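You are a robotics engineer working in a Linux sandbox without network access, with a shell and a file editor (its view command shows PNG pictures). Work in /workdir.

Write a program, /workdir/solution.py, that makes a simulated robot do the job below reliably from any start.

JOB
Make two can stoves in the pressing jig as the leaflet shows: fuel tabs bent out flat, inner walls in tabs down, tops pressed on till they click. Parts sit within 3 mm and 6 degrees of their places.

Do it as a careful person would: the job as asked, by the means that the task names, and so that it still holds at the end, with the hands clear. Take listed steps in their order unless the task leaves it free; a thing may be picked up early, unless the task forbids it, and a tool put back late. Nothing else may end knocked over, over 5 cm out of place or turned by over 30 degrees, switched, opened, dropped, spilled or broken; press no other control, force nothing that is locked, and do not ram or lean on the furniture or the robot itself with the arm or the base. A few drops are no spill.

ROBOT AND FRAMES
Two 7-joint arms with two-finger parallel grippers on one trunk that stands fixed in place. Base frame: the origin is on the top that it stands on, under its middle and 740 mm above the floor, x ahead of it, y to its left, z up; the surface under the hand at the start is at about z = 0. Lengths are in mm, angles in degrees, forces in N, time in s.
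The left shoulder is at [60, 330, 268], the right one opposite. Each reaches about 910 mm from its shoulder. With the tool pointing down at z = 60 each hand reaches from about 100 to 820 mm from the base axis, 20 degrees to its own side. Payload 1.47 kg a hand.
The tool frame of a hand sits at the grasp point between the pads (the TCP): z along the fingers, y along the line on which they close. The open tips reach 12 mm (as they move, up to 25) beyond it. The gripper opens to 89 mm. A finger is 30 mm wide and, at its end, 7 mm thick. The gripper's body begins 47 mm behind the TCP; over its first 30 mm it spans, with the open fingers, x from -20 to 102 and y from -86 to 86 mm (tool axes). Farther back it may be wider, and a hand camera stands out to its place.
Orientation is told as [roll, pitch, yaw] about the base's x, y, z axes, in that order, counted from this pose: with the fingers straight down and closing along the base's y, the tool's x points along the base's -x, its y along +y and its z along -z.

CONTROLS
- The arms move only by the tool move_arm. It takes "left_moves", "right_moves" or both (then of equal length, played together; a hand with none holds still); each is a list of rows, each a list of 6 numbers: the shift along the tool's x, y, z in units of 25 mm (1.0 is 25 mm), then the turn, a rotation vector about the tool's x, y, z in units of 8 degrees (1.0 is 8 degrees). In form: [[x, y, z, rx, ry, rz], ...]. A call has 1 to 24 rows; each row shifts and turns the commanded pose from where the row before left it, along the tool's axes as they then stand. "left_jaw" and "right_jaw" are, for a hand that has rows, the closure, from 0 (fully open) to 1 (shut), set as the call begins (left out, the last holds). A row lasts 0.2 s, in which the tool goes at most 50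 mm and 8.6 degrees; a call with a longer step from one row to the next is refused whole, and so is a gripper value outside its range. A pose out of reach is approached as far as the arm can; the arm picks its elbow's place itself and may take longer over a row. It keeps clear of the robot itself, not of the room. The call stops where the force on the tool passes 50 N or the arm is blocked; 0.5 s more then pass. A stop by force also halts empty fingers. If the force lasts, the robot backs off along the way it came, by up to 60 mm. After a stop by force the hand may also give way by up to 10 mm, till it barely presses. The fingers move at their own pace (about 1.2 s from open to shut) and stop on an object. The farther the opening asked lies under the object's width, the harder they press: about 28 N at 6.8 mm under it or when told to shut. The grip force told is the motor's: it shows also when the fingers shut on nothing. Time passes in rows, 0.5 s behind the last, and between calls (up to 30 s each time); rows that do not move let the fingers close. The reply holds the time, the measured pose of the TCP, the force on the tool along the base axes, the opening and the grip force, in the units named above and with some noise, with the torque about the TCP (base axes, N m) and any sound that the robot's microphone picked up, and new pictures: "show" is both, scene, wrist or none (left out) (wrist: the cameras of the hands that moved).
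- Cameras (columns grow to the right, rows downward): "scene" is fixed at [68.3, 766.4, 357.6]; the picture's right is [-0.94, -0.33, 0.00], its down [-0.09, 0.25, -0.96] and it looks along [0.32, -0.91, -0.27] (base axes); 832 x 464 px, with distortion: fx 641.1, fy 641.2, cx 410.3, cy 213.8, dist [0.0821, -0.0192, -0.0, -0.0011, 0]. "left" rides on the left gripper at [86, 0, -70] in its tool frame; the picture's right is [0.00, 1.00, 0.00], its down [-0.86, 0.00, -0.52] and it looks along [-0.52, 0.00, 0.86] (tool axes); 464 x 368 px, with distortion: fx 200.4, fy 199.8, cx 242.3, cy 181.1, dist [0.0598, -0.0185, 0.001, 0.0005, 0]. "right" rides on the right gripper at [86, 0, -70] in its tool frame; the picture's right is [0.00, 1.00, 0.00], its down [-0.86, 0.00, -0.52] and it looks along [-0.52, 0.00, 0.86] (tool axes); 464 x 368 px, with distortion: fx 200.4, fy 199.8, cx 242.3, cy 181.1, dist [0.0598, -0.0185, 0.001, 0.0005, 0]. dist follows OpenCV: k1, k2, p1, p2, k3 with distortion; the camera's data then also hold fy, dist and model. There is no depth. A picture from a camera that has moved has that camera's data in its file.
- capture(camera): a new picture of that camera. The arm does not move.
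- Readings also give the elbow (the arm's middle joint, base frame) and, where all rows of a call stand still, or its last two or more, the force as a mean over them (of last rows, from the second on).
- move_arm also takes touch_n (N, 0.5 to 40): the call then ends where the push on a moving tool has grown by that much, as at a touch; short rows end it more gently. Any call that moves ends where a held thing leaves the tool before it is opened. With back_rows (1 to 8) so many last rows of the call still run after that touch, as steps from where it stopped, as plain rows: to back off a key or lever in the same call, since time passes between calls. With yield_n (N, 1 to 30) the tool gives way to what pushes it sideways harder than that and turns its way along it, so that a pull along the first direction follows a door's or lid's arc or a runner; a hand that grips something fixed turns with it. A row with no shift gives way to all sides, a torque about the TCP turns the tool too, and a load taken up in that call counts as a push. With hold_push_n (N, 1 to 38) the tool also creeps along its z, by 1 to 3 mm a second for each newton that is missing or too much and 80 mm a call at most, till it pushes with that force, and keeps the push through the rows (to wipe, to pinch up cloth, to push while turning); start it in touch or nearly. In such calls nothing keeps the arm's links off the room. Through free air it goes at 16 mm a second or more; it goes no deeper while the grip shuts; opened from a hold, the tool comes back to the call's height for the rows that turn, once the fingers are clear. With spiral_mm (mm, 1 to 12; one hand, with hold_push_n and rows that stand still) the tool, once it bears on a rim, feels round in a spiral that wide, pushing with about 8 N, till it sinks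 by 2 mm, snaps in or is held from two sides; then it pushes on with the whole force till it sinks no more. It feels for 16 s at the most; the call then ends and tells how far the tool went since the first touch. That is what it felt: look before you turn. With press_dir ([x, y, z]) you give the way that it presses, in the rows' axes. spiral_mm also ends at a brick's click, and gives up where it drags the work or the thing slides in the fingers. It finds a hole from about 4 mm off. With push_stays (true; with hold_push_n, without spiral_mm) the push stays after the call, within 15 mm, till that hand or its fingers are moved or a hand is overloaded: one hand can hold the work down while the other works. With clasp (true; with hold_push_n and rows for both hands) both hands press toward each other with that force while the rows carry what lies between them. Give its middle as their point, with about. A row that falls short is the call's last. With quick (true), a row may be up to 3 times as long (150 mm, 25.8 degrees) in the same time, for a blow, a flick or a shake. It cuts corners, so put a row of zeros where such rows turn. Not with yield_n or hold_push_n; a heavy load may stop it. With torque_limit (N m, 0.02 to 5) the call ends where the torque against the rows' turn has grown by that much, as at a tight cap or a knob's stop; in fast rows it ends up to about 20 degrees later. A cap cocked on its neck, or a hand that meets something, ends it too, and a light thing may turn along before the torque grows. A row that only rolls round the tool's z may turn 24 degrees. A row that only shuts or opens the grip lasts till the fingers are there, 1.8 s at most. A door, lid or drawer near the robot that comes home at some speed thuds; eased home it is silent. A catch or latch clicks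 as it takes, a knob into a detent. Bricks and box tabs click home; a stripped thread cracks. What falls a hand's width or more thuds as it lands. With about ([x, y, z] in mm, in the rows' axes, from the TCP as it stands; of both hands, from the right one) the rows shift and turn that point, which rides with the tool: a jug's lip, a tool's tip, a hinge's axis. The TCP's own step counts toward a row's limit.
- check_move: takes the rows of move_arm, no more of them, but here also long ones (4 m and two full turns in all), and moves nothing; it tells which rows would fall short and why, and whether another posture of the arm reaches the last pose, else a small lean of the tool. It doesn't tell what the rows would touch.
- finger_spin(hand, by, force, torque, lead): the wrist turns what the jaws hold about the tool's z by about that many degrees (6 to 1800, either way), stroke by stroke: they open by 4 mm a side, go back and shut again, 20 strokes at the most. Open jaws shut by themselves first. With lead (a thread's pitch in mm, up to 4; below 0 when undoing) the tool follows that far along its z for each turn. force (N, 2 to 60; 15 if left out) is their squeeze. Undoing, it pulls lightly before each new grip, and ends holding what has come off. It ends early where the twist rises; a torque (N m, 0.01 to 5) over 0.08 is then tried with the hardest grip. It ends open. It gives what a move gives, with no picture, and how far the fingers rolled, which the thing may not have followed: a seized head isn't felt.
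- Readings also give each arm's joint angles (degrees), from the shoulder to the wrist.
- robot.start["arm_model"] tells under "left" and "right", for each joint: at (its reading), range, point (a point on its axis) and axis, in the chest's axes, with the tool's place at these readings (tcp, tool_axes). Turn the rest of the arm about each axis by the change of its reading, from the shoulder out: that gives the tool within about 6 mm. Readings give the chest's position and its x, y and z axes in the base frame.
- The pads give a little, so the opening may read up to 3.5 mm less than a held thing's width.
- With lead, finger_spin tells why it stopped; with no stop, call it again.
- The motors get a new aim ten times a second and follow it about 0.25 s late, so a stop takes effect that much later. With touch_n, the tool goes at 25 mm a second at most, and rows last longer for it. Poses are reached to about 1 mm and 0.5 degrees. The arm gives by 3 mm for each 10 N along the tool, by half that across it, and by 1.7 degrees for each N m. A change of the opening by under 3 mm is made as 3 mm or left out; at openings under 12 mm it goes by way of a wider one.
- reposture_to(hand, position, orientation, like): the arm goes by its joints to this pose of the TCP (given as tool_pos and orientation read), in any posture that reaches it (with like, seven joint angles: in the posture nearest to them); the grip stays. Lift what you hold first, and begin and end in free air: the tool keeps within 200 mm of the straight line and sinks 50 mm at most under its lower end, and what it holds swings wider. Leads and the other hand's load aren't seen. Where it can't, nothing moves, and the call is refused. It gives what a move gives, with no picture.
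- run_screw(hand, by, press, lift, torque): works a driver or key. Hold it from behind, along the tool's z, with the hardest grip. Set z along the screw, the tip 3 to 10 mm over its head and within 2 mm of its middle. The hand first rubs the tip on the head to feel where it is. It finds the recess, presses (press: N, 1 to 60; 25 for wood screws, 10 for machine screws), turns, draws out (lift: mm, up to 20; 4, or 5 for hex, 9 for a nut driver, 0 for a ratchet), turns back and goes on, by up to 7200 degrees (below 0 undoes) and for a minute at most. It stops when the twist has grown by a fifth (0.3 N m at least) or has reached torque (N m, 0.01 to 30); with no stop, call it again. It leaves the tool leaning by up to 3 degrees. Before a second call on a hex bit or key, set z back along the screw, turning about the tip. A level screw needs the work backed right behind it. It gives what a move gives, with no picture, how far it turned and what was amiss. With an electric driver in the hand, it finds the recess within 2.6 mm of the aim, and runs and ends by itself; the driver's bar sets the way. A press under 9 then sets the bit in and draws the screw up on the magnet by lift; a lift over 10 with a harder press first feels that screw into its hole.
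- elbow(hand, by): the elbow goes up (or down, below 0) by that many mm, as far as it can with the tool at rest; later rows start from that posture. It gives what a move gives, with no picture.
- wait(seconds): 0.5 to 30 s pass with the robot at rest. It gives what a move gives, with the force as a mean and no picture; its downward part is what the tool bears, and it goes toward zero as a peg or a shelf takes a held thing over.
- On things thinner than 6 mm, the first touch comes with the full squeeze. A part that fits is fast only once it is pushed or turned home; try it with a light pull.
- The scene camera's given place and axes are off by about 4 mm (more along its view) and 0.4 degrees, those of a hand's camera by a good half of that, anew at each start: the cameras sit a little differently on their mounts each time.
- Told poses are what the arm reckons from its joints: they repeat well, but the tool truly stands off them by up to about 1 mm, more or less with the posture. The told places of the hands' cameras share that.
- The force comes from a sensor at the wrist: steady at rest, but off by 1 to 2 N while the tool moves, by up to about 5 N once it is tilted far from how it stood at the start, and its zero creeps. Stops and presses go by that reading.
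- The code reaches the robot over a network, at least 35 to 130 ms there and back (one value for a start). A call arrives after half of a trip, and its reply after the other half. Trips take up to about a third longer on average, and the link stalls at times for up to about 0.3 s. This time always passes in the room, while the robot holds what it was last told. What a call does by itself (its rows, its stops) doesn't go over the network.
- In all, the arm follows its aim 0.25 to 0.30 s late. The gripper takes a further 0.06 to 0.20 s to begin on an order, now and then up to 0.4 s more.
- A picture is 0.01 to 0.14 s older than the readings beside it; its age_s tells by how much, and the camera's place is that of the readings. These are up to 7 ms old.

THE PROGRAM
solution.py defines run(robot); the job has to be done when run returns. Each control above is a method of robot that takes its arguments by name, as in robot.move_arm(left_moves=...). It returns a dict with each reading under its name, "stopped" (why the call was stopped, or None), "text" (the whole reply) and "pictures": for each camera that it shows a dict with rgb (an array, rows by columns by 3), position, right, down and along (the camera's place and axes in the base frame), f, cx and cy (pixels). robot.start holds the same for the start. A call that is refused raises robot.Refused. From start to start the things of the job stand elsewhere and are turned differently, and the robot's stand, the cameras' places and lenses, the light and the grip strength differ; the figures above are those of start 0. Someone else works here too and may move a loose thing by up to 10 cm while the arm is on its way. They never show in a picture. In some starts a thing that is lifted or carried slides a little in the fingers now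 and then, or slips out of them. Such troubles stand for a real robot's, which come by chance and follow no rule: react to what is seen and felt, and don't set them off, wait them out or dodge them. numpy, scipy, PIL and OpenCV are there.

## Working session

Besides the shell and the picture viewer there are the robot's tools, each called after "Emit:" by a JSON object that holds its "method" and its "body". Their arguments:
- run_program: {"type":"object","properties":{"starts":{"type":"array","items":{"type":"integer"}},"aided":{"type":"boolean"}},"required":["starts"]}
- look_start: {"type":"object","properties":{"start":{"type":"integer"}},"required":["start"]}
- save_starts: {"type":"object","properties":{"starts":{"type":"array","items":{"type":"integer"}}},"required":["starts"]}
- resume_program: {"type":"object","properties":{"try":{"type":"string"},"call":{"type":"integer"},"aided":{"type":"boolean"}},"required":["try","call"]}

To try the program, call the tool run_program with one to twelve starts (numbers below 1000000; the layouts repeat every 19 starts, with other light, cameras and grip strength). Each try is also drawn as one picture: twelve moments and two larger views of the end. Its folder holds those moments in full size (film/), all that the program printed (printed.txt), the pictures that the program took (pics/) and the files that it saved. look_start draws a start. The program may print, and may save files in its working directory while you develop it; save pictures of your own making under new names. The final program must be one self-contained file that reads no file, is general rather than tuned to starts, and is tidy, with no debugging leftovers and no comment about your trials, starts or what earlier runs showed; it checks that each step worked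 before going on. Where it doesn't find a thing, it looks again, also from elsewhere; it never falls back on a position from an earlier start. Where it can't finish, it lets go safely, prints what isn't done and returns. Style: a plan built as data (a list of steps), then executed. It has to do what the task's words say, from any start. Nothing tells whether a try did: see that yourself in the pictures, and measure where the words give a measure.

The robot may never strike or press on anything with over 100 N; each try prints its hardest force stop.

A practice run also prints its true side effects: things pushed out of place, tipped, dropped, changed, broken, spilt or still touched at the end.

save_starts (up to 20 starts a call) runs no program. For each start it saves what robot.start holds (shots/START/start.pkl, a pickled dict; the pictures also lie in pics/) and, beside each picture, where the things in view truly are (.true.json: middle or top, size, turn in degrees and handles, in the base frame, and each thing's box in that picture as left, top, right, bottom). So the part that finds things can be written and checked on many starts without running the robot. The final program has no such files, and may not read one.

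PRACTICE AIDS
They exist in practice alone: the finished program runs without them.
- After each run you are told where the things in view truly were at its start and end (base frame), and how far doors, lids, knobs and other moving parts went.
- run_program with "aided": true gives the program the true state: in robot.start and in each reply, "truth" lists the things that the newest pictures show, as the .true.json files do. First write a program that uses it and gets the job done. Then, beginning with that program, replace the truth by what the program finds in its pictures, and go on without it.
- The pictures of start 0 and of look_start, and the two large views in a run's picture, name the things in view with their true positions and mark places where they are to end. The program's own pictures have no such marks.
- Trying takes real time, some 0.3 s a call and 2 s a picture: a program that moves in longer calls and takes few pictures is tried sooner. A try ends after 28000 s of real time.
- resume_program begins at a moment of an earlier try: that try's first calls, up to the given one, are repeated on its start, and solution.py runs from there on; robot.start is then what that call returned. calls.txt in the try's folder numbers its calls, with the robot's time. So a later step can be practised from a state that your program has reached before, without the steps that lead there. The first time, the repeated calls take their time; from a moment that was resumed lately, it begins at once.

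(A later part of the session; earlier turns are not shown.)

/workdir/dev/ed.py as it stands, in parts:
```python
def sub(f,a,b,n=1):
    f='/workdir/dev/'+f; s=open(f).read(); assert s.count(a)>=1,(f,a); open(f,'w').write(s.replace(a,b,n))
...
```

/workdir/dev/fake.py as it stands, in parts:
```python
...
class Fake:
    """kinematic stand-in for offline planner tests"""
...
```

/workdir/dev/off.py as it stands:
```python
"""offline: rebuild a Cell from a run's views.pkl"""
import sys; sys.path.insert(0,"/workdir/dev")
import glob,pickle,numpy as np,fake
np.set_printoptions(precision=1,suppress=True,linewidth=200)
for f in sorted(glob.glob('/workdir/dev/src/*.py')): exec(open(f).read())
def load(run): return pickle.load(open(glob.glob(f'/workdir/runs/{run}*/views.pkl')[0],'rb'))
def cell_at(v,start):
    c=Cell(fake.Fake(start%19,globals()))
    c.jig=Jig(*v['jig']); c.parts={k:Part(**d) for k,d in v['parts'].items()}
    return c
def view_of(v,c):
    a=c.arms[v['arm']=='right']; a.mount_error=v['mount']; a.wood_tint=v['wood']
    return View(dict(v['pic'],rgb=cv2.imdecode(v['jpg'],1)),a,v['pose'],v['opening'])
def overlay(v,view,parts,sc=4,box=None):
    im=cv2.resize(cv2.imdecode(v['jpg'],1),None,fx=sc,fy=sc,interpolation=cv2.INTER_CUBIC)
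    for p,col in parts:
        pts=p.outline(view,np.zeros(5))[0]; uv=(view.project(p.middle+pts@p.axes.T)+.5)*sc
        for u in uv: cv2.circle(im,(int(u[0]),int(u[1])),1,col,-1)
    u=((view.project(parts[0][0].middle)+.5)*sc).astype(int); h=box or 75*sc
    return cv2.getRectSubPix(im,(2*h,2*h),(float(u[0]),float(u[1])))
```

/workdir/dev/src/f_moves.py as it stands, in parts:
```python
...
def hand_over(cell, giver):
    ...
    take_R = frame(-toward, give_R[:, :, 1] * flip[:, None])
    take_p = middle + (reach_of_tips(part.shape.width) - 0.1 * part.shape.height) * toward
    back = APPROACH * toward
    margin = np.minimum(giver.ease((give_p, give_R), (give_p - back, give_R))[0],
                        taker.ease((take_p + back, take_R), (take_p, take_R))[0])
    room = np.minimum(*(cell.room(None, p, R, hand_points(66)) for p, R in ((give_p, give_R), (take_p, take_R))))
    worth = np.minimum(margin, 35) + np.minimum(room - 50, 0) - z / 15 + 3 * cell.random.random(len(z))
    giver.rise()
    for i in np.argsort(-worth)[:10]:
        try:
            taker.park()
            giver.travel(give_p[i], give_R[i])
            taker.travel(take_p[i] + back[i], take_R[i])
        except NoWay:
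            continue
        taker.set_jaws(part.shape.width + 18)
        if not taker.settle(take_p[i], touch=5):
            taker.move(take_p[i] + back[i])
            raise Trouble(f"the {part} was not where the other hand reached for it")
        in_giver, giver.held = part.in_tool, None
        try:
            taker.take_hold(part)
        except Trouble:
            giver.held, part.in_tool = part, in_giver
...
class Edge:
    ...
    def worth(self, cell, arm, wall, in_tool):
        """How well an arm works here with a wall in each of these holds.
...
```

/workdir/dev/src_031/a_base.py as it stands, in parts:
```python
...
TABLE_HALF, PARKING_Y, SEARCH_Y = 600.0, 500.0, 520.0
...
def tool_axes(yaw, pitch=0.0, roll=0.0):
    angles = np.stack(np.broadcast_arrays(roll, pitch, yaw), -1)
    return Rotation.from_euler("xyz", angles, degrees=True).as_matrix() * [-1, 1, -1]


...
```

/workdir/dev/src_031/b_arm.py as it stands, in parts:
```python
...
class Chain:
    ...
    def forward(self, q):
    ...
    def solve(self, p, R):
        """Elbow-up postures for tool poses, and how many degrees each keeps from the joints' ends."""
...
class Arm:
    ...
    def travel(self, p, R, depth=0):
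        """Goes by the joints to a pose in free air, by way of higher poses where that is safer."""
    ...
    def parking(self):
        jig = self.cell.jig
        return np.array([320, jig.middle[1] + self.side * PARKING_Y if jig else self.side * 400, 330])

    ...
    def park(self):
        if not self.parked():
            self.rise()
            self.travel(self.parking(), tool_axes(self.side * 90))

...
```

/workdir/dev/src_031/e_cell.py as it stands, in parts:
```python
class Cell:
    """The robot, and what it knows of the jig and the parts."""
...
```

```bash
cd /workdir && ls runs/031_start2 runs/031_start2/film | head -40; cat > /tmp/t3.py <<'E'
exec(open('/workdir/dev/off.py').read())
c=Cell(fake.Fake(0,globals()))
for a in c.arms:
  for jy in(-155,45):
    for z in(330,480):
        p=np.array([320,jy+a.side*500,z]); q,m=a.chain.solve(p,tool_axes(a.side*90)); print(a.name,p,q[0],m,a.chain.forward(q)[3][0][[3,5]].ravel())
E
python3 /tmp/t3.py
```

```text
runs/031_start2:
calls.txt
film
film.png
log.txt
pics
printed.txt
solution.py
views.pkl

runs/031_start2/film:
00_0s.png
01_48s.png
02_100s.png
03_185s.png
04_294s.png
05_456s.png
06_658s.png
07_812s.png
08_999s.png
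09_1297s.png
10_1597s.png
11_1964s.png
left [320 345 330] [ -3.4 -43.1   0.  136.2   0.   86.9 -93.4] [44.8] [-101.5  320.3  517.8  244.1  340.6  576.8]
left [320 345 480] [ -3.4 -32.8   0.  103.9  -0.  108.9 -93.4] [69.1] [-54.4 323.1 542.7 244.1 340.6 726.8]
left [320 545 330] [ -39.6  -27.5    0.   126.2    0.    81.3 -129.6] [45.4] [ -8.4 273.2 552.1 261.4 496.5 576.8]
left [320 545 480] [ -39.6  -19.5    0.    94.2    0.   105.3 -129.6] [45.4] [ 22.7 299.  561.6 261.4 496.5 726.8]
right [ 320 -655  330] [ -51.3  -12.3    0.   113.2    0.    79.1 -141.3] [33.7] [  53.1 -321.7  565.4  272.5 -595.7  576.7]
right [ 320 -655  480] [ -51.3   -4.6    0.    79.8    0.   104.8 -141.3] [33.7] [  77.9 -352.7  564.2  272.5 -595.7  726.7]
right [ 320 -455  330] [ -25.6  -37.3    0.   132.9    0.    84.5 -115.6] [48.1] [ -62.7 -271.4  532.7  251.4 -422.1  576.7]
right [ 320 -455  480] [ -25.6  -28.1    0.   100.8    0.   107.3 -115.6] [59.4] [ -22.7 -290.5  551.1  251.4 -422.1  726.7]
```

View /workdir/runs/031_start2/film.png

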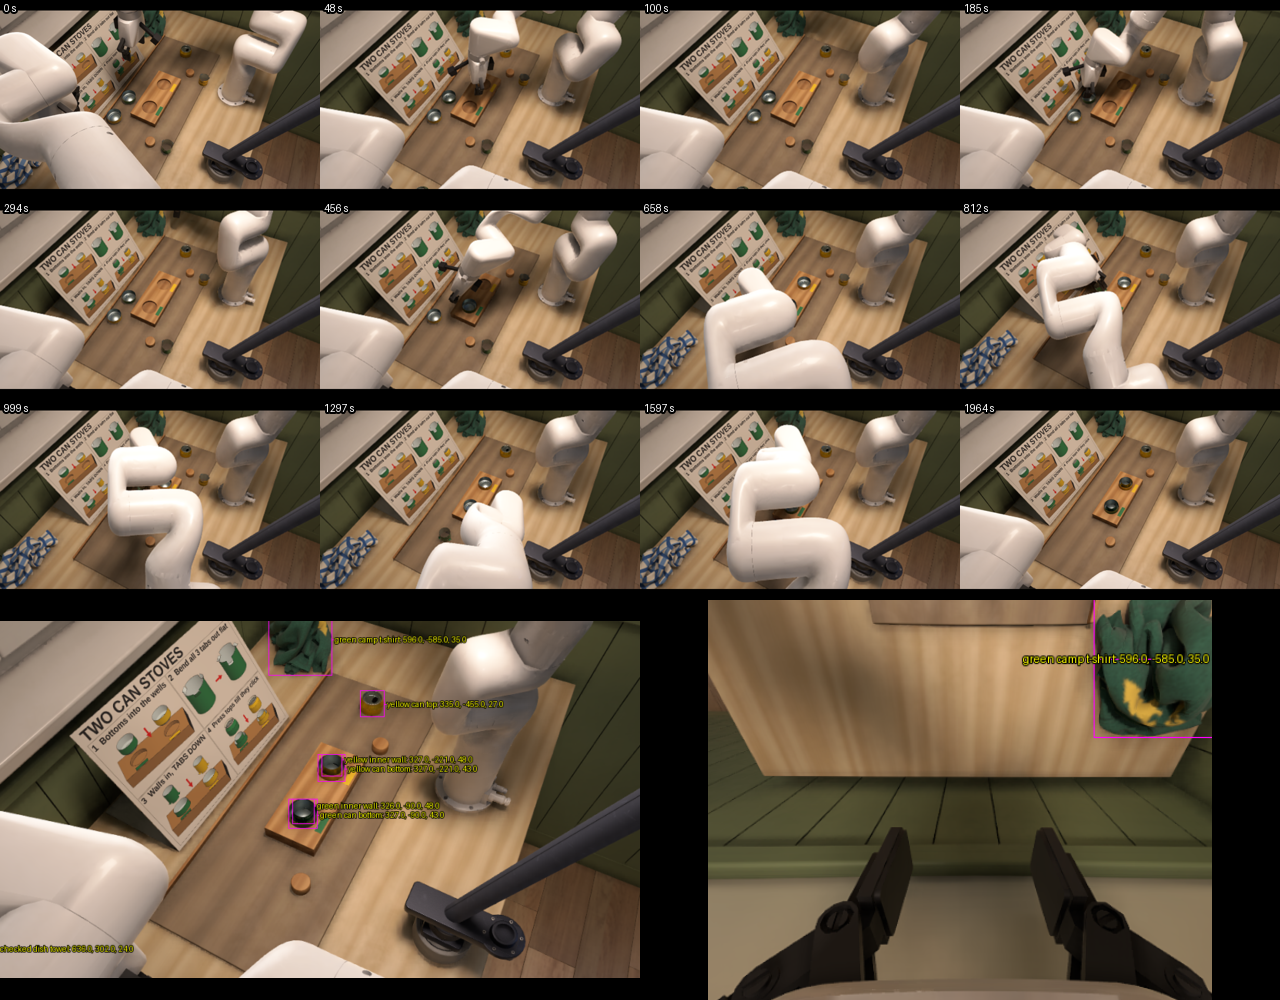

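```bash
cd /workdir/dev && cat > /tmp/e2.py <<'E'
exec(open('/workdir/dev/ed.py').read())
sub('src/b_arm.py','np.array([320, jig.middle[1] + self.side * PARKING_Y if jig else self.side * 400, 330])','np.array([450, jig.middle[1] + self.side * PARKING_Y if jig else self.side * 400, 330])')
sub('src/f_moves.py','''    for i in np.argsort(-worth)[:10]:
        try:
            taker.park()
            giver.travel(give_p[i], give_R[i])
            taker.travel(take_p[i] + back[i], take_R[i])
        except NoWay:
            continue
''','''    for _ in range(20):
        i = int(np.argmax(worth))
        try:
            taker.park()
            giver.travel(give_p[i], give_R[i])
            taker.travel(take_p[i] + back[i], take_R[i])
        except NoWay:
            worth[i] = -np.inf
            worth[(z <= z[i]) & (slope == slope[i])] -= 3
            continue
''')
E
python3 /tmp/e2.py && grep -h REFUSED /workdir/runs/03[01]*/log.txt /workdir/runs/029*/log.txt | grep -v "119.7\]" | cut -c1-150 | head -50; ./build.sh hooks.py
```

```text
[371] REFUSED reposture_to left [390.  103.5 180.4] [ -5.2  35.1   0.  139.1  87.5 115.4 -83.8] it found no way there; nothing moved
[736] REFUSED reposture_to right [400.6 -66.1 218.1] [  2.6  13.4   0.  135.   79.1  94.9  58. ] it found no way there; nothing moved
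[736] REFUSED reposture_to right [408.4 -60.2 220.6] [  6.7  13.7   0.  123.9  65.7  92.2 102.8] it found no way there; nothing moved
[739] REFUSED reposture_to left [390.  103.5 180.4] [ -5.2  35.1   0.  139.1  87.5 115.4 -83.6] it found no way there; nothing moved
[741] REFUSED reposture_to left [390.  103.5 180.4] [ -5.2  35.1   0.  139.1  87.5 115.4  96.4] it found no way there; nothing moved
[742] REFUSED reposture_to left [390.  103.5 230.4] [ -5.2  24.5   0.  143.9  90.3 115.5 103. ] it found no way there; nothing moved
[332] REFUSED reposture_to left [408.2  60.2 220.6] [  6.8  13.6   0.  124.   65.6  92.  102.7] it found no way there; nothing moved
[300] REFUSED reposture_to left [404.7  60.7 209.8] [  2.3  28.5   0.  128.1  81.6 108.9  77.8] it found no way there; nothing moved
[300] REFUSED reposture_to left [404.7  58.9 218.6] [  5.5  10.3   0.  132.5  74.6  89.2  97.6] it found no way there; nothing moved
[300] REFUSED reposture_to left [398.5  63.3 215.4] [  1.9  17.5   0.  138.   85.9 100.1  51.6] it found no way there; nothing moved
[342] REFUSED reposture_to left [408.8  60.1 220.9] [  6.7  13.7   0.  123.9  65.8  92.1 102.8] it found no way there; nothing moved
[324] REFUSED reposture_to left [399.1  63.3 216.6] [  1.8  17.3   0.  137.9  85.7  99.9  51.9] it found no way there; nothing moved
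[324] REFUSED reposture_to left [405.8  58.3 219.2] [  5.6  10.4   0.  132.1  74.4  89.3  97.9] it found no way there; nothing moved
1699 ../solution.py
```

Emit:
{"method": "run_program", "body": {"starts": [2,7,9,10,11,12,13,14,15,16,17,18], "aided": true}}

```text
start 2: the program ran to its end; ended at 1901 s after 1333 calls; force stops 0; side effects: none; picture: runs/032_start2/film.png
truly, at the start (base frame, mm): green can bottom middle [440.0, -101.0, 23.0], turned -13.0 degrees; green inner wall middle [199.0, 26.0, 27.0], turned 81.0 degrees; yellow can bottom middle [444.0, 5.0, 23.0], turned -169.0 degrees; yellow inner wall middle [194.0, -329.0, 27.0], turned -177.0 degrees; green can top middle [319.0, 274.0, 18.0], turned -155.0 degrees; yellow can top middle [335.0, -455.0, 27.0], turned -90.0 degrees; stove leaflet middle [604.0, -136.0, 133.0], turned -92.0 degrees; pressing jig middle [335.0, -155.0, 24.0], turned -90.0 degrees; stove making board middle [335.0, -155.0, 15.0], turned -90.0 degrees; two dot green fuel tab middle [220.0, 20.0, 42.0], turned to 25.0 degrees (shut 0.0, open 90.0); checked dish towel middle [636.0, 302.0, 24.0], its own corners [[645.0, 170.0, 1.0], [587.0, 269.0, 1.0], [707.0, 418.0, 1.0], [688.0, 262.0, 14.0]], 19% lying open
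truly, at the end (base frame, mm): green can bottom middle [326.0, -90.0, 43.0], turned -14.0 degrees; green inner wall middle [327.0, -90.0, 48.0], turned 172.0 degrees; yellow can bottom middle [328.0, -219.0, 43.0], turned -153.0 degrees; yellow inner wall middle [328.0, -220.0, 48.0], turned 171.0 degrees; green can top middle [326.0, -90.0, 57.0], turned 144.0 degrees; yellow can top middle [328.0, -219.0, 57.0], turned -15.0 degrees; green camp t-shirt middle [596.0, -585.0, 35.0], its own corners (two of the hem, then the upper outer ends) [[677.0, -589.0, 2.0], [601.0, -608.0, 1.0], [580.0, -486.0, 1.0], [657.0, -658.0, 3.0]], the middle of its top edge [504.0, -532.0, 2.0], 17% lying open
truly, parts that move: two dot green fuel tab turns from 0 (shut) to 90 (open) degrees: 25 at the start, 25 to 87.9 on the way, 87.9 at the end; one dot green fuel tab turns from 0 (shut) to 90 (open) degrees: 25 at the start, 25 to 92.7 on the way, 92.7 at the end; three dot green fuel tab turns from 0 (shut) to 90 (open) degrees: 25 at the start, 25 to 87.9 on the way, 87.9 at the end; three dot yellow fuel tab turns from 0 (shut) to 90 (open) degrees: 25 at the start, 25 to 88.8 on the way, 88.8 at the end; two dot yellow fuel tab turns from 0 (shut) to 90 (open) degrees: 25 at the start, 25 to 87.9 on the way, 87.9 at the end; one dot yellow fuel tab turns from 0 (shut) to 90 (open) degrees: 25 at the start, 25 to 88 on the way, 88 at the end

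start 7: the program ran to its end; ended at 2097 s after 1478 calls; force stops 0; side effects: none; picture: runs/032_start7/film.png
truly, at the start (base frame, mm): green can bottom middle [432.0, -252.0, 23.0], turned 152.0 degrees; green inner wall middle [265.0, 135.0, 27.0], turned 90.0 degrees; yellow can bottom middle [365.0, 143.0, 23.0], turned -78.0 degrees; yellow inner wall middle [265.0, -245.0, 27.0], turned 90.0 degrees; green can top middle [347.0, 357.0, 18.0], turned 166.0 degrees; yellow can top middle [335.0, -355.0, 27.0], turned -90.0 degrees; two dot green fuel tab middle [287.0, 132.0, 42.0], turned to 25.0 degrees (shut 0.0, open 90.0); three dot green fuel tab middle [257.0, 155.0, 42.0], turned to 25.0 degrees (shut 0.0, open 90.0); pressing jig middle [335.0, -55.0, 24.0], turned -90.0 degrees; stove making board middle [335.0, -55.0, 15.0], turned -90.0 degrees; stove leaflet middle [609.0, -98.0, 133.0], turned -91.0 degrees; one dot yellow fuel tab middle [251.0, -262.0, 42.0], turned to 25.0 degrees (shut 0.0, open 90.0)
truly, at the end (base frame, mm): green can bottom middle [322.0, 11.0, 43.0], turned 153.0 degrees; green inner wall middle [323.0, 11.0, 48.0], turned 36.0 degrees; yellow can bottom middle [322.0, -121.0, 43.0], turned -137.0 degrees; yellow inner wall middle [323.0, -121.0, 48.0], turned 35.0 degrees; green can top middle [322.0, 11.0, 57.0], turned 45.0 degrees; green camp t-shirt middle [596.0, -485.0, 35.0], its own corners (two of the hem, then the upper outer ends) [[677.0, -490.0, 2.0], [601.0, -508.0, 1.0], [580.0, -386.0, 1.0], [657.0, -558.0, 3.0]], the middle of its top edge [504.0, -433.0, 2.0], 17% lying open; checked dish towel middle [636.0, 402.0, 24.0], its own corners [[645.0, 270.0, 1.0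], [587.0, 369.0, 1.0], [707.0, 518.0, 1.0], [689.0, 361.0, 14.0]], 19% lying open
truly, parts that move: two dot green fuel tab turns from 0 (shut) to 90 (open) degrees: 25 at the start, 25 to 87.7 on the way, 87.7 at the end; three dot green fuel tab turns from 0 (shut) to 90 (open) degrees: 25 at the start, 25 to 88.3 on the way, 88.3 at the end; one dot yellow fuel tab turns from 0 (shut) to 90 (open) degrees: 25 at the start, 25 to 92.6 on the way, 92.6 at the end; one dot green fuel tab turns from 0 (shut) to 90 (open) degrees: 25 at the start, 25 to 92.4 on the way, 92.4 at the end; three dot yellow fuel tab turns from 0 (shut) to 90 (open) degrees: 25 at the start, 25 to 87.5 on the way, 87.5 at the end; two dot yellow fuel tab turns from 0 (shut) to 90 (open) degrees: 25 at the start, 25 to 92.4 on the way, 92.4 at the end
Trouble at 'seat the green bottom in its well': the jig is no longer where it was
Trouble at 'seat the green bottom in its well': the green bottom is no longer where it was

start 9: the program ran to its end; ended at 1755 s after 1313 calls; force stops 0; side effects: none; picture: runs/032_start9/film.png
truly, at the start (base frame, mm): green can bottom middle [358.0, -245.0, 23.0], turned -157.0 degrees; green inner wall middle [221.0, 149.0, 27.0], turned 107.0 degrees; yellow can bottom middle [442.0, -77.0, 23.0], turned 159.0 degrees; yellow inner wall middle [192.0, -262.0, 27.0], turned 179.0 degrees; green can top middle [317.0, 219.0, 27.0], turned 41.0 degrees; yellow can top middle [335.0, -355.0, 27.0], turned -90.0 degrees; stove leaflet middle [609.0, -42.0, 133.0], turned -90.0 degrees; three dot green fuel tab middle [208.0, 166.0, 42.0], turned to 25.0 degrees (shut 0.0, open 90.0); pressing jig middle [335.0, -55.0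, 24.0], turned -90.0 degrees; stove making board middle [335.0, -55.0, 15.0], turned -90.0 degrees; one dot yellow fuel tab middle [209.0, -276.0, 42.0], turned to 25.0 degrees (shut 0.0, open 90.0); checked dish towel middle [636.0, 402.0, 24.0], its own corners [[645.0, 270.0, 1.0], [587.0, 369.0, 1.0], [707.0, 518.0, 1.0], [689.0, 361.0, 14.0]], 19% lying open
truly, at the end (base frame, mm): green can bottom middle [322.0, 11.0, 43.0], turned -141.0 degrees; green inner wall middle [322.0, 12.0, 48.0], turned 128.0 degrees; yellow can bottom middle [324.0, -120.0, 43.0], turned 175.0 degrees; yellow inner wall middle [324.0, -120.0, 48.0], turned -11.0 degrees; green can top middle [322.0, 11.0, 57.0], turned -49.0 degrees; yellow can top middle [324.0, -120.0, 57.0], turned -60.0 degrees; green camp t-shirt middle [596.0, -485.0, 35.0], its own corners (two of the hem, then the upper outer ends) [[677.0, -490.0, 2.0], [601.0, -508.0, 1.0], [580.0, -386.0, 1.0], [657.0, -558.0, 3.0]], the middle of its top edge [504.0, -433.0, 2.0], 17% lying open; checked dish towel middle [636.0, 402.0, 24.0], its own corners [[645.0, 270.0, 1.0], [587.0, 369.0, 1.0], [707.0, 518.0, 1.0], [689.0, 361.0, 14.0]], 19% lying open; cooker leaflet middle [529.0, 855.0, 243.0], turned -90.0 degrees
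truly, parts that move: three dot green fuel tab turns from 0 (shut) to 90 (open) degrees: 25 at the start, 25 to 92.7 on the way, 92.7 at the end; one dot yellow fuel tab turns from 0 (shut) to 90 (open) degrees: 25 at the start, 25 to 86.3 on the way, 86.3 at the end; one dot green fuel tab turns from 0 (shut) to 90 (open) degrees: 25 at the start, 25 to 88.9 on the way, 88.9 at the end; two dot yellow fuel tab turns from 0 (shut) to 90 (open) degrees: 25 at the start, 25 to 88.1 on the way, 88.1 at the end; three dot yellow fuel tab turns from 0 (shut) to 90 (open) degrees: 25 at the start, 25 to 87.9 on the way, 87.9 at the end; two dot green fuel tab turns from 0 (shut) to 90 (open) degrees: 25 at the start, 25 to 88.2 on the way, 88.2 at the end

start 10: the program ran to its end; ended at 1937 s after 1383 calls; force stops 0; side effects: none; picture: runs/032_start10/film.png
truly, at the start (base frame, mm): green can bottom middle [329.0, -285.0, 23.0], turned -141.0 degrees; green inner wall middle [125.0, 84.0, 24.0], turned 61.0 degrees; yellow can bottom middle [380.0, 111.0, 23.0], turned 70.0 degrees; yellow inner wall middle [215.0, -295.0, 27.0], turned 90.0 degrees; green can top middle [261.0, 289.0, 22.0], turned -129.0 degrees; yellow can top middle [285.0, -405.0, 27.0], turned -90.0 degrees; pressing jig middle [285.0, -105.0, 24.0], turned -90.0 degrees; stove leaflet middle [564.0, -177.0, 133.0], turned -91.0 degrees; stove making board middle [285.0, -105.0, 15.0], turned -90.0 degrees; one dot yellow fuel tab middle [201.0, -312.0, 42.0], turned to 25.0 degrees (shut 0.0, open 90.0); checked dish towel middle [586.0, 352.0, 24.0], its own corners [[595.0, 220.0, 1.0], [537.0, 319.0, 1.0], [657.0, 468.0, 1.0], [639.0, 311.0, 14.0]],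 19% lying open
truly, at the end (base frame, mm): green can bottom middle [275.0, -42.0, 43.0], turned -126.0 degrees; green inner wall middle [274.0, -42.0, 48.0], turned 67.0 degrees; yellow can bottom middle [275.0, -171.0, 43.0], turned 41.0 degrees; yellow inner wall middle [275.0, -171.0, 48.0], turned 94.0 degrees; green can top middle [275.0, -42.0, 57.0], turned 140.0 degrees; yellow can top middle [275.0, -171.0, 57.0], turned 0.0 degrees; green camp t-shirt middle [546.0, -535.0, 35.0], its own corners (two of the hem, then the upper outer ends) [[627.0, -540.0, 2.0], [551.0, -558.0, 1.0], [530.0, -436.0, 1.0], [607.0, -608.0, 3.0]], the middle of its top edge [454.0, -483.0, 2.0], 17% lying open; checked dish towel middle [586.0, 352.0, 24.0], its own corners [[595.0, 220.0, 1.0], [537.0, 319.0, 1.0], [657.0, 468.0, 1.0], [639.0, 311.0, 14.0]], 19% lying open; cooker leaflet middle [479.0, 805.0, 243.0], turned -90.0 degrees
truly, parts that move: one dot yellow fuel tab turns from 0 (shut) to 90 (open) degrees: 25 at the start, 25 to 92.8 on the way, 92.8 at the end; two dot green fuel tab turns from 0 (shut) to 90 (open) degrees: 25 at the start, 25 to 92.5 on the way, 92.5 at the end; one dot green fuel tab turns from 0 (shut) to 90 (open) degrees: 25 at the start, 25 to 88.6 on the way, 88.6 at the end; three dot green fuel tab turns from 0 (shut) to 90 (open) degrees: 25 at the start, 25 to 89 on the way, 89 at the end; three dot yellow fuel tab turns from 0 (shut) to 90 (open) degrees: 25 at the start, 25 to 92.8 on the way, 92.8 at the end; two dot yellow fuel tab turns from 0 (shut) to 90 (open) degrees: 25 at the start, 25 to 88.2 on the way, 88.2 at the end

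start 11: the program ran to its end; ended at 1993 s after 1402 calls; force stops 0; side effects: none; picture: runs/032_start11/film.png
truly, at the start (base frame, mm): green can bottom middle [395.0, -255.0, 23.0], turned -90.0 degrees; green inner wall middle [265.0, 135.0, 27.0], turned 90.0 degrees; yellow can bottom middle [351.0, 155.0, 23.0], turned -166.0 degrees; yellow inner wall middle [188.0, -230.0, 27.0], turned 61.0 degrees; green can top middle [338.0, 329.0, 24.0], turned -96.0 degrees; yellow can top middle [315.0, -235.0, 27.0], turned 69.0 degrees; stove leaflet middle [608.0, -60.0, 133.0], turned -91.0 degrees; pressing jig middle [335.0, -55.0, 24.0], turned -90.0 degrees; stove making board middle [335.0, -55.0, 15.0], turned -90.0 degrees; two dot green fuel tab middle [287.0, 132.0, 42.0], turned to 25.0 degrees (shut 0.0, open 90.0); one dot green fuel tab middle [251.0, 118.0, 42.0], turned to 25.0 degrees (shut 0.0, open 90.0); checked dish towel middle [636.0, 402.0, 24.0], its own corners [[645.0, 270.0, 1.0], [587.0, 369.0, 1.0], [707.0, 518.0, 1.0], [689.0, 361.0, 14.0]], 19% lying open
truly, at the end (base frame, mm): green can bottom middle [322.0, 11.0, 43.0], turned -46.0 degrees; green inner wall middle [322.0, 11.0, 48.0], turned 80.0 degrees; yellow can bottom middle [320.0, -121.0, 43.0], turned -168.0 degrees; yellow inner wall middle [320.0, -121.0, 48.0], turned 36.0 degrees; green can top middle [322.0, 11.0, 57.0], turned 128.0 degrees; yellow can top middle [320.0, -121.0, 57.0], turned 83.0 degrees; green camp t-shirt middle [596.0, -485.0, 35.0], its own corners (two of the hem, then the upper outer ends) [[677.0, -490.0, 2.0], [601.0, -508.0, 1.0], [580.0, -386.0, 1.0], [657.0, -558.0, 3.0]], the middle of its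 top edge [504.0, -433.0, 2.0], 17% lying open; checked dish towel middle [636.0, 402.0, 24.0], its own corners [[645.0, 270.0, 1.0], [587.0, 369.0, 1.0], [707.0, 518.0, 1.0], [689.0, 361.0, 14.0]], 19% lying open
truly, parts that move: two dot green fuel tab turns from 0 (shut) to 90 (open) degrees: 25 at the start, 25 to 92.4 on the way, 92.4 at the end; one dot green fuel tab turns from 0 (shut) to 90 (open) degrees: 25 at the start, 25 to 92.3 on the way, 92.3 at the end; three dot green fuel tab turns from 0 (shut) to 90 (open) degrees: 25 at the start, 25 to 87.8 on the way, 87.8 at the end; one dot yellow fuel tab turns from 0 (shut) to 90 (open) degrees: 25 at the start, 25 to 89.3 on the way, 89.3 at the end; three dot yellow fuel tab turns from 0 (shut) to 90 (open) degrees: 25 at the start, 25 to 88.6 on the way, 88.6 at the end; two dot yellow fuel tab turns from 0 (shut) to 90 (open) degrees: 25 at the start, 25 to 92.8 on the way, 92.8 at the end
Trouble at 'put the yellow top on': the fingers met something on their way to the yellow top

start 12: the program ran to its end; ended at 2360 s after 1847 calls; force stops 0; side effects: none; picture: runs/032_start12/film.png
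truly, at the start (base frame, mm): green can bottom middle [331.0, -137.0, 23.0], turned 175.0 degrees; green inner wall middle [214.0, 222.0, 27.0], turned -21.0 degrees; yellow can bottom middle [436.0, 86.0, 23.0], turned 85.0 degrees; yellow inner wall middle [226.0, -138.0, 27.0], turned 169.0 degrees; green can top middle [300.0, 364.0, 27.0], turned -32.0 degrees; yellow can top middle [335.0, -255.0, 27.0], turned -90.0 degrees; stove leaflet middle [609.0, 14.0, 133.0], turned -89.0 degrees; pressing jig middle [335.0, 45.0, 24.0], turned -90.0 degrees; stove making board middle [335.0, 45.0, 15.0], turned -90.0 degrees; checked dish towel middle [636.0, 502.0, 24.0], its own corners [[645.0, 370.0, 1.0], [587.0, 469.0, 1.0], [707.0, 618.0, 1.0], [689.0, 461.0, 14.0]], 19% lying open; green camp t-shirt middle [596.0, -385.0, 35.0], its own corners (two of the hem, then the upper outer ends) [[677.0, -390.0, 2.0], [601.0, -408.0, 1.0], [580.0, -286.0, 1.0], [657.0, -458.0, 3.0]], the middle of its top edge [504.0, -333.0, 2.0], 17% lying open
truly, at the end (base frame, mm): green can bottom middle [302.0, 112.0, 43.0], turned -124.0 degrees; green inner wall middle [302.0, 112.0, 48.0], turned -112.0 degrees; yellow can bottom middle [306.0, -20.0, 43.0], turned 83.0 degrees; yellow inner wall middle [306.0, -19.0, 48.0], turned -99.0 degrees; green can top middle [302.0, 112.0, 57.0], turned -77.0 degrees; yellow can top middle [306.0, -20.0, 57.0], turned -59.0 degrees; green camp t-shirt middle [596.0, -385.0, 35.0], its own corners (two of the hem, then the upper outer ends) [[677.0, -390.0, 2.0], [601.0, -408.0, 1.0], [580.0, -286.0, 1.0], [657.0, -458.0, 3.0]], the middle of its top edge [504.0, -333.0, 2.0], 17% lying open; checked dish towel middle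 [636.0, 502.0, 24.0], its own corners [[645.0, 370.0, 1.0], [587.0, 469.0, 1.0], [707.0, 618.0, 1.0], [689.0, 461.0, 14.0]], 19% lying open; cooker leaflet middle [529.0, 955.0, 243.0], turned -90.0 degrees
truly, parts that move: one dot green fuel tab turns from 0 (shut) to 90 (open) degrees: 25 at the start, 25 to 92.4 on the way, 92.1 at the end; two dot green fuel tab turns from 0 (shut) to 90 (open) degrees: 25 at the start, 25 to 88.6 on the way, 88.6 at the end; three dot yellow fuel tab turns from 0 (shut) to 90 (open) degrees: 25 at the start, 25 to 87.5 on the way, 87.5 at the end; two dot yellow fuel tab turns from 0 (shut) to 90 (open) degrees: 25 at the start, 25 to 88 on the way, 88 at the end; one dot yellow fuel tab turns from 0 (shut) to 90 (open) degrees: 25 at the start, 25 to 89.3 on the way, 88.3 at the end; three dot green fuel tab turns from 0 (shut) to 90 (open) degrees: 25 at the start, 25 to 92.2 on the way, 91.9 at the end
Trouble at 'bend tab 3 of the yellow wall flat': a tab of the yellow wall does not go flat
Trouble at 'bend tab 3 of the yellow wall flat': the jig is no longer where it was

start 13: the program ran to its end; ended at 1928 s after 1378 calls; force stops 0; side effects: none; picture: runs/032_start13/film.png
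truly, at the start (base frame, mm): green can bottom middle [436.0, -218.0, 23.0], turned 87.0 degrees; green inner wall middle [228.0, 99.0, 27.0], turned 26.0 degrees; yellow can bottom middle [358.0, 88.0, 23.0], turned 139.0 degrees; yellow inner wall middle [265.0, -295.0, 27.0], turned 90.0 degrees; green can top middle [362.0, 285.0, 23.0], turned -173.0 degrees; yellow can top middle [335.0, -405.0, 27.0], turned -90.0 degrees; pressing jig middle [335.0, -105.0, 24.0], turned -90.0 degrees; three dot green fuel tab middle [243.0, 115.0, 42.0], turned to 25.0 degrees (shut 0.0, open 90.0); stove making board middle [335.0, -105.0, 15.0], turned -90.0 degrees; one dot green fuel tab middle [207.0, 104.0, 42.0], turned to 25.0 degrees (shut 0.0, open 90.0); one dot yellow fuel tab middle [252.0, -312.0, 42.0], turned to 25.0 degrees (shut 0.0, open 90.0); stove leaflet middle [610.0, -74.0, 133.0], turned -92.0 degrees; checked dish towel middle [636.0, 352.0, 24.0], its own corners [[645.0, 220.0, 1.0], [587.0, 319.0, 1.0], [707.0, 468.0, 1.0], [688.0, 312.0, 14.0]], 19% lying open
truly, at the end (base frame, mm): green can bottom middle [324.0, -41.0, 43.0], turned 146.0 degrees; green inner wall middle [324.0, -41.0, 48.0], turned -71.0 degrees; yellow can bottom middle [322.0, -171.0, 43.0], turned 137.0 degrees; yellow inner wall middle [322.0, -171.0, 48.0], turned 66.0 degrees; green can top middle [324.0, -41.0, 57.0], turned 38.0 degrees; yellow can top middle [322.0, -171.0, 57.0], turned -45.0 degrees; green camp t-shirt middle [596.0, -535.0, 35.0], its own corners (two of the hem, then the upper outer ends) [[677.0, -539.0, 2.0], [601.0, -558.0, 1.0], [580.0, -436.0, 1.0], [657.0, -608.0, 3.0]], the middle of its top edge [504.0, -482.0, 2.0], 17%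 lying open; checked dish towel middle [636.0, 352.0, 24.0], its own corners [[645.0, 220.0, 1.0], [587.0, 319.0, 1.0], [707.0, 468.0, 1.0], [688.0, 312.0, 14.0]], 19% lying open; cooker leaflet middle [528.0, 805.0, 243.0], turned -90.0 degrees
truly, parts that move: three dot green fuel tab turns from 0 (shut) to 90 (open) degrees: 25 at the start, 25 to 92.4 on the way, 92.4 at the end; one dot green fuel tab turns from 0 (shut) to 90 (open) degrees: 25 at the start, 25 to 92.5 on the way, 92.5 at the end; one dot yellow fuel tab turns from 0 (shut) to 90 (open) degrees: 25 at the start, 25 to 88.2 on the way, 88.2 at the end; two dot green fuel tab turns from 0 (shut) to 90 (open) degrees: 25 at the start, 25 to 92.4 on the way, 92.4 at the end; three dot yellow fuel tab turns from 0 (shut) to 90 (open) degrees: 25 at the start, 25 to 92.3 on the way, 92.3 at the end; two dot yellow fuel tab turns from 0 (shut) to 90 (open) degrees: 25 at the start, 25 to 88.9 on the way, 88.9 at the end

start 14: the program ran to its end; ended at 1818 s after 1339 calls; force stops 0; side effects: none; picture: runs/032_start14/film.png
truly, at the start (base frame, mm): green can bottom middle [377.0, -244.0, 23.0], turned -90.0 degrees; green inner wall middle [165.0, 152.0, 23.0], turned 20.0 degrees; yellow can bottom middle [445.0, -30.0, 23.0], turned 155.0 degrees; yellow inner wall middle [205.0, -247.0, 27.0], turned -142.0 degrees; green can top middle [349.0, 230.0, 27.0], turned -136.0 degrees; yellow can top middle [335.0, -355.0, 27.0], turned -90.0 degrees; pressing jig middle [335.0, -55.0, 24.0], turned -90.0 degrees; stove leaflet middle [608.0, -61.0, 133.0], turned -88.0 degrees; stove making board middle [335.0, -55.0, 15.0], turned -90.0 degrees; green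 camp t-shirt middle [596.0, -485.0, 35.0], its own corners (two of the hem, then the upper outer ends) [[677.0, -489.0, 2.0], [601.0, -508.0, 1.0], [580.0, -386.0, 1.0], [657.0, -558.0, 3.0]], the middle of its top edge [504.0, -432.0, 2.0], 17% lying open; checked dish towel middle [636.0, 402.0, 24.0], its own corners [[645.0, 270.0, 1.0], [587.0, 369.0, 1.0], [707.0, 518.0, 1.0], [688.0, 362.0, 14.0]], 19% lying open
truly, at the end (base frame, mm): green can bottom middle [324.0, 11.0, 43.0], turned -61.0 degrees; green inner wall middle [324.0, 10.0, 48.0], turned 96.0 degrees; yellow can bottom middle [323.0, -121.0, 43.0], turned 154.0 degrees; yellow inner wall middle [323.0, -121.0, 48.0], turned -11.0 degrees; green can top middle [324.0, 11.0, 57.0], turned -166.0 degrees; yellow can top middle [323.0, -121.0, 57.0], turned -61.0 degrees; green camp t-shirt middle [596.0, -485.0, 35.0], its own corners (two of the hem, then the upper outer ends) [[677.0, -489.0, 2.0], [601.0, -508.0, 1.0], [580.0, -386.0, 1.0], [657.0, -558.0, 3.0]], the middle of its top edge [504.0, -432.0, 2.0], 17% lying open; checked dish towel middle [636.0, 402.0, 24.0], its own corners [[645.0, 270.0, 1.0], [587.0, 369.0, 1.0], [707.0, 518.0, 1.0], [688.0, 362.0, 14.0]], 19% lying open; cooker leaflet middle [528.0, 855.0, 243.0], turned -90.0 degrees
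truly, parts that move: one dot green fuel tab turns from 0 (shut) to 90 (open) degrees: 25 at the start, 25 to 92.8 on the way, 92.8 at the end; two dot green fuel tab turns from 0 (shut) to 90 (open) degrees: 25 at the start, 25 to 92.8 on the way, 92.8 at the end; three dot yellow fuel tab turns from 0 (shut) to 90 (open) degrees: 25 at the start, 25 to 92.5 on the way, 92.5 at the end; two dot yellow fuel tab turns from 0 (shut) to 90 (open) degrees: 25 at the start, 25 to 88.6 on the way, 88.5 at the end; one dot yellow fuel tab turns from 0 (shut) to 90 (open) degrees: 25 at the start, 25 to 88.1 on the way, 88.1 at the end; three dot green fuel tab turns from 0 (shut) to 90 (open) degrees: 25 at the start, 25 to 92.8 on the way, 92.8 at the end

start 15: the program ran to its end; ended at 2204 s after 1532 calls; force stops 0; side effects: none; picture: runs/032_start15/film.png
truly, at the start (base frame, mm): green can bottom middle [358.0, -234.0, 23.0], turned -59.0 degrees; green inner wall middle [203.0, 120.0, 27.0], turned -29.0 degrees; yellow can bottom middle [340.0, 142.0, 23.0], turned 104.0 degrees; yellow inner wall middle [222.0, -242.0, 27.0], turned -144.0 degrees; green can top middle [353.0, 334.0, 23.0], turned 79.0 degrees; yellow can top middle [335.0, -355.0, 27.0], turned -90.0 degrees; pressing jig middle [335.0, -55.0, 24.0], turned -90.0 degrees; stove making board middle [335.0, -55.0, 15.0], turned -90.0 degrees; stove leaflet middle [604.0, -82.0, 133.0], turned -90.0 degrees; checked dish towel middle [636.0, 402.0, 24.0], its own corners [[645.0, 270.0, 1.0], [587.0, 369.0, 1.0], [707.0, 518.0, 1.0], [688.0, 362.0, 14.0]], 19% lying open
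truly, at the end (base frame, mm): green can bottom middle [322.0, 10.0, 43.0], turned -46.0 degrees; green inner wall middle [322.0, 11.0, 48.0], turned 154.0 degrees; yellow can bottom middle [321.0, -122.0, 43.0], turned 117.0 degrees; yellow inner wall middle [322.0, -122.0, 48.0], turned -21.0 degrees; green can top middle [322.0, 10.0, 57.0], turned -28.0 degrees; yellow can top middle [321.0, -122.0, 57.0], turned -60.0 degrees; green camp t-shirt middle [596.0, -485.0, 35.0], its own corners (two of the hem, then the upper outer ends) [[677.0, -489.0, 2.0], [601.0, -508.0, 1.0], [580.0, -386.0, 1.0], [657.0, -558.0, 3.0]], the middle of its top edge [504.0, -432.0, 2.0], 17% lying open; checked dish towel middle [636.0, 402.0, 24.0], its own corners [[645.0, 270.0, 1.0], [587.0, 369.0, 1.0], [707.0, 518.0, 1.0], [688.0, 362.0, 14.0]], 19% lying open
truly, parts that move: one dot green fuel tab turns from 0 (shut) to 90 (open) degrees: 25 at the start, 25 to 87.8 on the way, 87.8 at the end; two dot green fuel tab turns from 0 (shut) to 90 (open) degrees: 25 at the start, 25 to 87.7 on the way, 87.7 at the end; three dot yellow fuel tab turns from 0 (shut) to 90 (open) degrees: 25 at the start, 25 to 88.2 on the way, 88.2 at the end; two dot yellow fuel tab turns from 0 (shut) to 90 (open) degrees: 25 at the start, 25 to 92.7 on the way, 92.7 at the end; three dot green fuel tab turns from 0 (shut) to 90 (open) degrees: 25 at the start, 25 to 92.8 on the way, 92.8 at the end; one dot yellow fuel tab turns from 0 (shut) to 90 (open) degrees: 25 at the start, 25 to 87.5 on the way, 87.5 at the end
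Trouble at 'turn the yellow wall tabs down': the yellow wall is no longer where it was

start 16: the program ran to its end; ended at 1900 s after 1406 calls; force stops 0; side effects: none; picture: runs/032_start16/film.png
truly, at the start (base frame, mm): green can bottom middle [446.0, -289.0, 23.0], turned -88.0 degrees; green inner wall middle [227.0, 47.0, 27.0], turned 28.0 degrees; yellow can bottom middle [440.0, -157.0, 23.0], turned 2.0 degrees; yellow inner wall middle [193.0, -338.0, 27.0], turned 63.0 degrees; green can top middle [315.0, 214.0, 27.0], turned 121.0 degrees; yellow can top middle [335.0, -455.0, 27.0], turned -90.0 degrees; two dot yellow fuel tab middle [211.0, -351.0, 42.0], turned to 25.0 degrees (shut 0.0, open 90.0); pressing jig middle [335.0, -155.0, 24.0], turned -90.0 degrees; stove leaflet middle [603.0, -102.0, 133.0], turned -90.0 degrees; stove making board middle [335.0, -155.0, 15.0], turned -90.0 degrees; two dot green fuel tab middle [234.0, 26.0, 42.0], turned to 25.0 degrees (shut 0.0, open 90.0)
truly, at the end (base frame, mm): green can bottom middle [325.0, -91.0, 43.0], turned -28.0 degrees; green inner wall middle [325.0, -91.0, 48.0], turned 97.0 degrees; yellow can bottom middle [324.0, -221.0, 43.0], turned 16.0 degrees; yellow inner wall middle [324.0, -221.0, 48.0], turned 77.0 degrees; green can top middle [325.0, -91.0, 57.0], turned 106.0 degrees; yellow can top middle [324.0, -221.0, 57.0], turned -29.0 degrees; green camp t-shirt middle [596.0, -585.0, 35.0], its own corners (two of the hem, then the upper outer ends) [[677.0, -589.0, 2.0], [601.0, -608.0, 1.0], [580.0, -486.0, 1.0], [657.0, -658.0, 3.0]], the middle of its top edge [504.0, -532.0, 2.0], 17% lying open; checked dish towel middle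 [636.0, 302.0, 24.0], its own corners [[645.0, 170.0, 1.0], [587.0, 269.0, 1.0], [707.0, 418.0, 1.0], [688.0, 262.0, 14.0]], 19% lying open
truly, parts that move: two dot yellow fuel tab turns from 0 (shut) to 90 (open) degrees: 25 at the start, 25 to 92.3 on the way, 92.3 at the end; two dot green fuel tab turns from 0 (shut) to 90 (open) degrees: 25 at the start, 25 to 89.6 on the way, 89.6 at the end; one dot green fuel tab turns from 0 (shut) to 90 (open) degrees: 25 at the start, 25 to 92.6 on the way, 92.6 at the end; one dot yellow fuel tab turns from 0 (shut) to 90 (open) degrees: 25 at the start, 25 to 88.6 on the way, 88.6 at the end; three dot green fuel tab turns from 0 (shut) to 90 (open) degrees: 25 at the start, 25 to 87.6 on the way, 87.6 at the end; three dot yellow fuel tab turns from 0 (shut) to 90 (open) degrees: 25 at the start, 25 to 87.7 on the way, 87.7 at the end

start 17: the program ran to its end; ended at 852 s after 573 calls; force stops 1, the hardest at 50 N; side effects: none; picture: runs/032_start17/film.png
truly, at the start (base frame, mm): green can bottom middle [437.0, -96.0, 23.0], turned 100.0 degrees; green inner wall middle [203.0, 118.0, 27.0], turned -152.0 degrees; yellow can bottom middle [448.0, 20.0, 23.0], turned -127.0 degrees; yellow inner wall middle [265.0, -245.0, 27.0], turned 90.0 degrees; green can top middle [335.0, 245.0, 27.0], turned -90.0 degrees; yellow can top middle [335.0, -355.0, 27.0], turned -90.0 degrees; stove leaflet middle [612.0, -65.0, 133.0], turned -88.0 degrees; two dot yellow fuel tab middle [287.0, -248.0, 42.0], turned to 25.0 degrees (shut 0.0, open 90.0); pressing jig middle [335.0, -55.0, 24.0], turned -90.0 degrees; one dot green fuel tab middle [224.0, 114.0, 42.0], turned to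 25.0 degrees (shut 0.0, open 90.0); stove making board middle [335.0, -55.0, 15.0], turned -90.0 degrees; three dot green fuel tab middle [189.0, 101.0, 42.0], turned to 25.0 degrees (shut 0.0, open 90.0); checked dish towel middle [636.0, 402.0, 24.0], its own corners [[645.0, 270.0, 1.0], [587.0, 369.0, 1.0], [707.0, 518.0, 1.0], [688.0, 362.0, 14.0]], 19% lying open; green camp t-shirt middle [596.0, -485.0, 35.0], its own corners (two of the hem, then the upper outer ends) [[677.0, -489.0, 2.0], [601.0, -508.0, 1.0], [580.0, -386.0, 1.0], [657.0, -558.0, 3.0]], the middle of its top edge [504.0, -432.0, 2.0], 17% lying open
truly, at the end (base frame, mm): green can bottom middle [336.0, 11.0, 43.0], turned 100.0 degrees; green inner wall middle [394.0, 155.0, 27.0], turned 22.0 degrees; yellow can bottom middle [335.0, -119.0, 43.0], turned -97.0 degrees; yellow inner wall middle [265.0, -245.0, 27.0], turned 90.0 degrees; green can top middle [333.0, 163.0, 27.0], turned -92.0 degrees; yellow can top middle [335.0, -355.0, 27.0], turned -90.0 degrees; green camp t-shirt middle [596.0, -485.0, 35.0], its own corners (two of the hem, then the upper outer ends) [[677.0, -489.0, 2.0], [601.0, -508.0, 1.0], [580.0, -386.0, 1.0], [657.0, -558.0, 3.0]], the middle of its top edge [504.0, -432.0, 2.0], 17% lying open; checked dish towel middle [636.0, 402.0, 24.0], its own corners [[645.0, 270.0, 1.0], [587.0, 369.0, 1.0], [707.0, 518.0, 1.0], [688.0, 362.0, 14.0]], 19% lying open; two dot green fuel tab middle [383.0, 174.0, 12.0], turned to 25.0 degrees (shut 0.0, open 90.0); three dot green fuel tab middle [416.0, 155.0, 12.0], turned to 25.0 degrees (shut 0.0, open 90.0); one dot green fuel tab middle [384.0, 136.0, 12.0], turned to 25.0 degrees (shut 0.0, open 90.0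)
truly, parts that move: two dot yellow fuel tab turns from 0 (shut) to 90 (open) degrees: 25 at the start, 25 to 25 on the way, 25 at the end; one dot green fuel tab turns from 0 (shut) to 90 (open) degrees: 25 at the start, 25 to 25 on the way, 25 at the end; three dot green fuel tab turns from 0 (shut) to 90 (open) degrees: 25 at the start, 25 to 25 on the way, 25 at the end; two dot green fuel tab turns from 0 (shut) to 90 (open) degrees: 25 at the start, 25 to 25 on the way, 25 at the end; three dot yellow fuel tab turns from 0 (shut) to 90 (open) degrees: 25 at the start, 25 to 25 on the way, 25 at the end; one dot yellow fuel tab turns from 0 (shut) to 90 (open) degrees: 25 at the start, 25 to 25 on the way, 25 at the end
Trouble at 'bend tab 1 of the green wall flat': the fingers met something on their way to the green wall
Trouble at 'bend tab 1 of the green wall flat': the fingers met something on their way to the green wall
Trouble at 'bend tab 1 of the green wall flat': the fingers met something on their way to the green wall
Trouble at 'bend tab 1 of the green wall flat': the fingers met something on their way to the green wall
Trouble at 'bend tab 1 of the green wall flat': the fingers met something on their way to the green wall
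Trouble at 'bend tab 1 of the green wall flat': the fingers met something on their way to the green wall
Not done: bend tab 1 of the green wall flat; bend tab 2 of the green wall flat; bend tab 3 of the green wall flat; turn the yellow wall tabs down; bend tab 1 of the yellow wall flat; bend tab 2 of the yellow wall flat; bend tab 3 of the yellow wall flat; put the green wall into its bottom; put the yellow wall into its bottom; put the green top on; press the green top till it clicks; put the yellow top on; press the yellow top till it clicks

start 18: the program ran to its end; ended at 2036 s after 1399 calls; force stops 1, the hardest at 50 N; side effects: none; picture: runs/032_start18/film.png
truly, at the start (base frame, mm): green can bottom middle [433.0, -143.0, 23.0], turned 9.0 degrees; green inner wall middle [265.0, 235.0, 27.0], turned 90.0 degrees; yellow can bottom middle [380.0, 228.0, 23.0], turned -44.0 degrees; yellow inner wall middle [265.0, -145.0, 27.0], turned 90.0 degrees; green can top middle [354.0, 362.0, 27.0], turned 41.0 degrees; yellow can top middle [335.0, -255.0, 27.0], turned -90.0 degrees; three dot green fuel tab middle [257.0, 255.0, 42.0], turned to 25.0 degrees (shut 0.0, open 90.0); one dot green fuel tab middle [251.0, 218.0, 42.0], turned to 25.0 degrees (shut 0.0, open 90.0); two dot yellow fuel tab middle [287.0, -148.0, 42.0], turned to 25.0 degrees (shut 0.0, open 90.0); pressing jig middle [335.0, 45.0, 24.0], turned -90.0 degrees; one dot yellow fuel tab middle [251.0, -162.0, 42.0], turned to 25.0 degrees (shut 0.0, open 90.0); stove making board middle [335.0, 45.0, 15.0], turned -90.0 degrees; stove leaflet middle [609.0, 77.0, 133.0], turned -90.0 degrees
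truly, at the end (base frame, mm): green can bottom middle [319.0, 112.0, 43.0], turned 24.0 degrees; green inner wall middle [319.0, 112.0, 48.0], turned 81.0 degrees; yellow can bottom middle [320.0, -20.0, 43.0], turned -73.0 degrees; yellow inner wall middle [319.0, -20.0, 48.0], turned 125.0 degrees; green can top middle [319.0, 112.0, 57.0], turned 10.0 degrees; yellow can top middle [320.0, -20.0, 57.0], turned -60.0 degrees; green camp t-shirt middle [596.0, -385.0, 35.0], its own corners (two of the hem, then the upper outer ends) [[677.0, -390.0, 2.0], [601.0, -408.0, 1.0], [580.0, -286.0, 1.0], [657.0, -458.0, 3.0]], the middle of its top edge [504.0, -333.0, 2.0], 17% lying open; checked dish towel middle [636.0, 502.0, 24.0], its own corners [[645.0, 370.0, 1.0], [587.0, 469.0, 1.0], [707.0, 618.0, 1.0], [689.0, 461.0, 14.0]], 19% lying open; cooker leaflet middle [529.0, 955.0, 243.0], turned -90.0 degrees
truly, parts that move: three dot green fuel tab turns from 0 (shut) to 90 (open) degrees: 25 at the start, 25 to 92.2 on the way, 92.2 at the end; one dot green fuel tab turns from 0 (shut) to 90 (open) degrees: 25 at the start, 25 to 92.4 on the way, 92.4 at the end; two dot yellow fuel tab turns from 0 (shut) to 90 (open) degrees: 25 at the start, 25 to 91.9 on the way, 91.9 at the end; one dot yellow fuel tab turns from 0 (shut) to 90 (open) degrees: 25 at the start, 25 to 89.3 on the way, 89.3 at the end; two dot green fuel tab turns from 0 (shut) to 90 (open) degrees: 25 at the start, 25 to 92.1 on the way, 92.1 at the end; three dot yellow fuel tab turns from 0 (shut) to 90 (open) degrees: 25 at the start, 25 to 92.4 on the way, 92.4 at the end
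```

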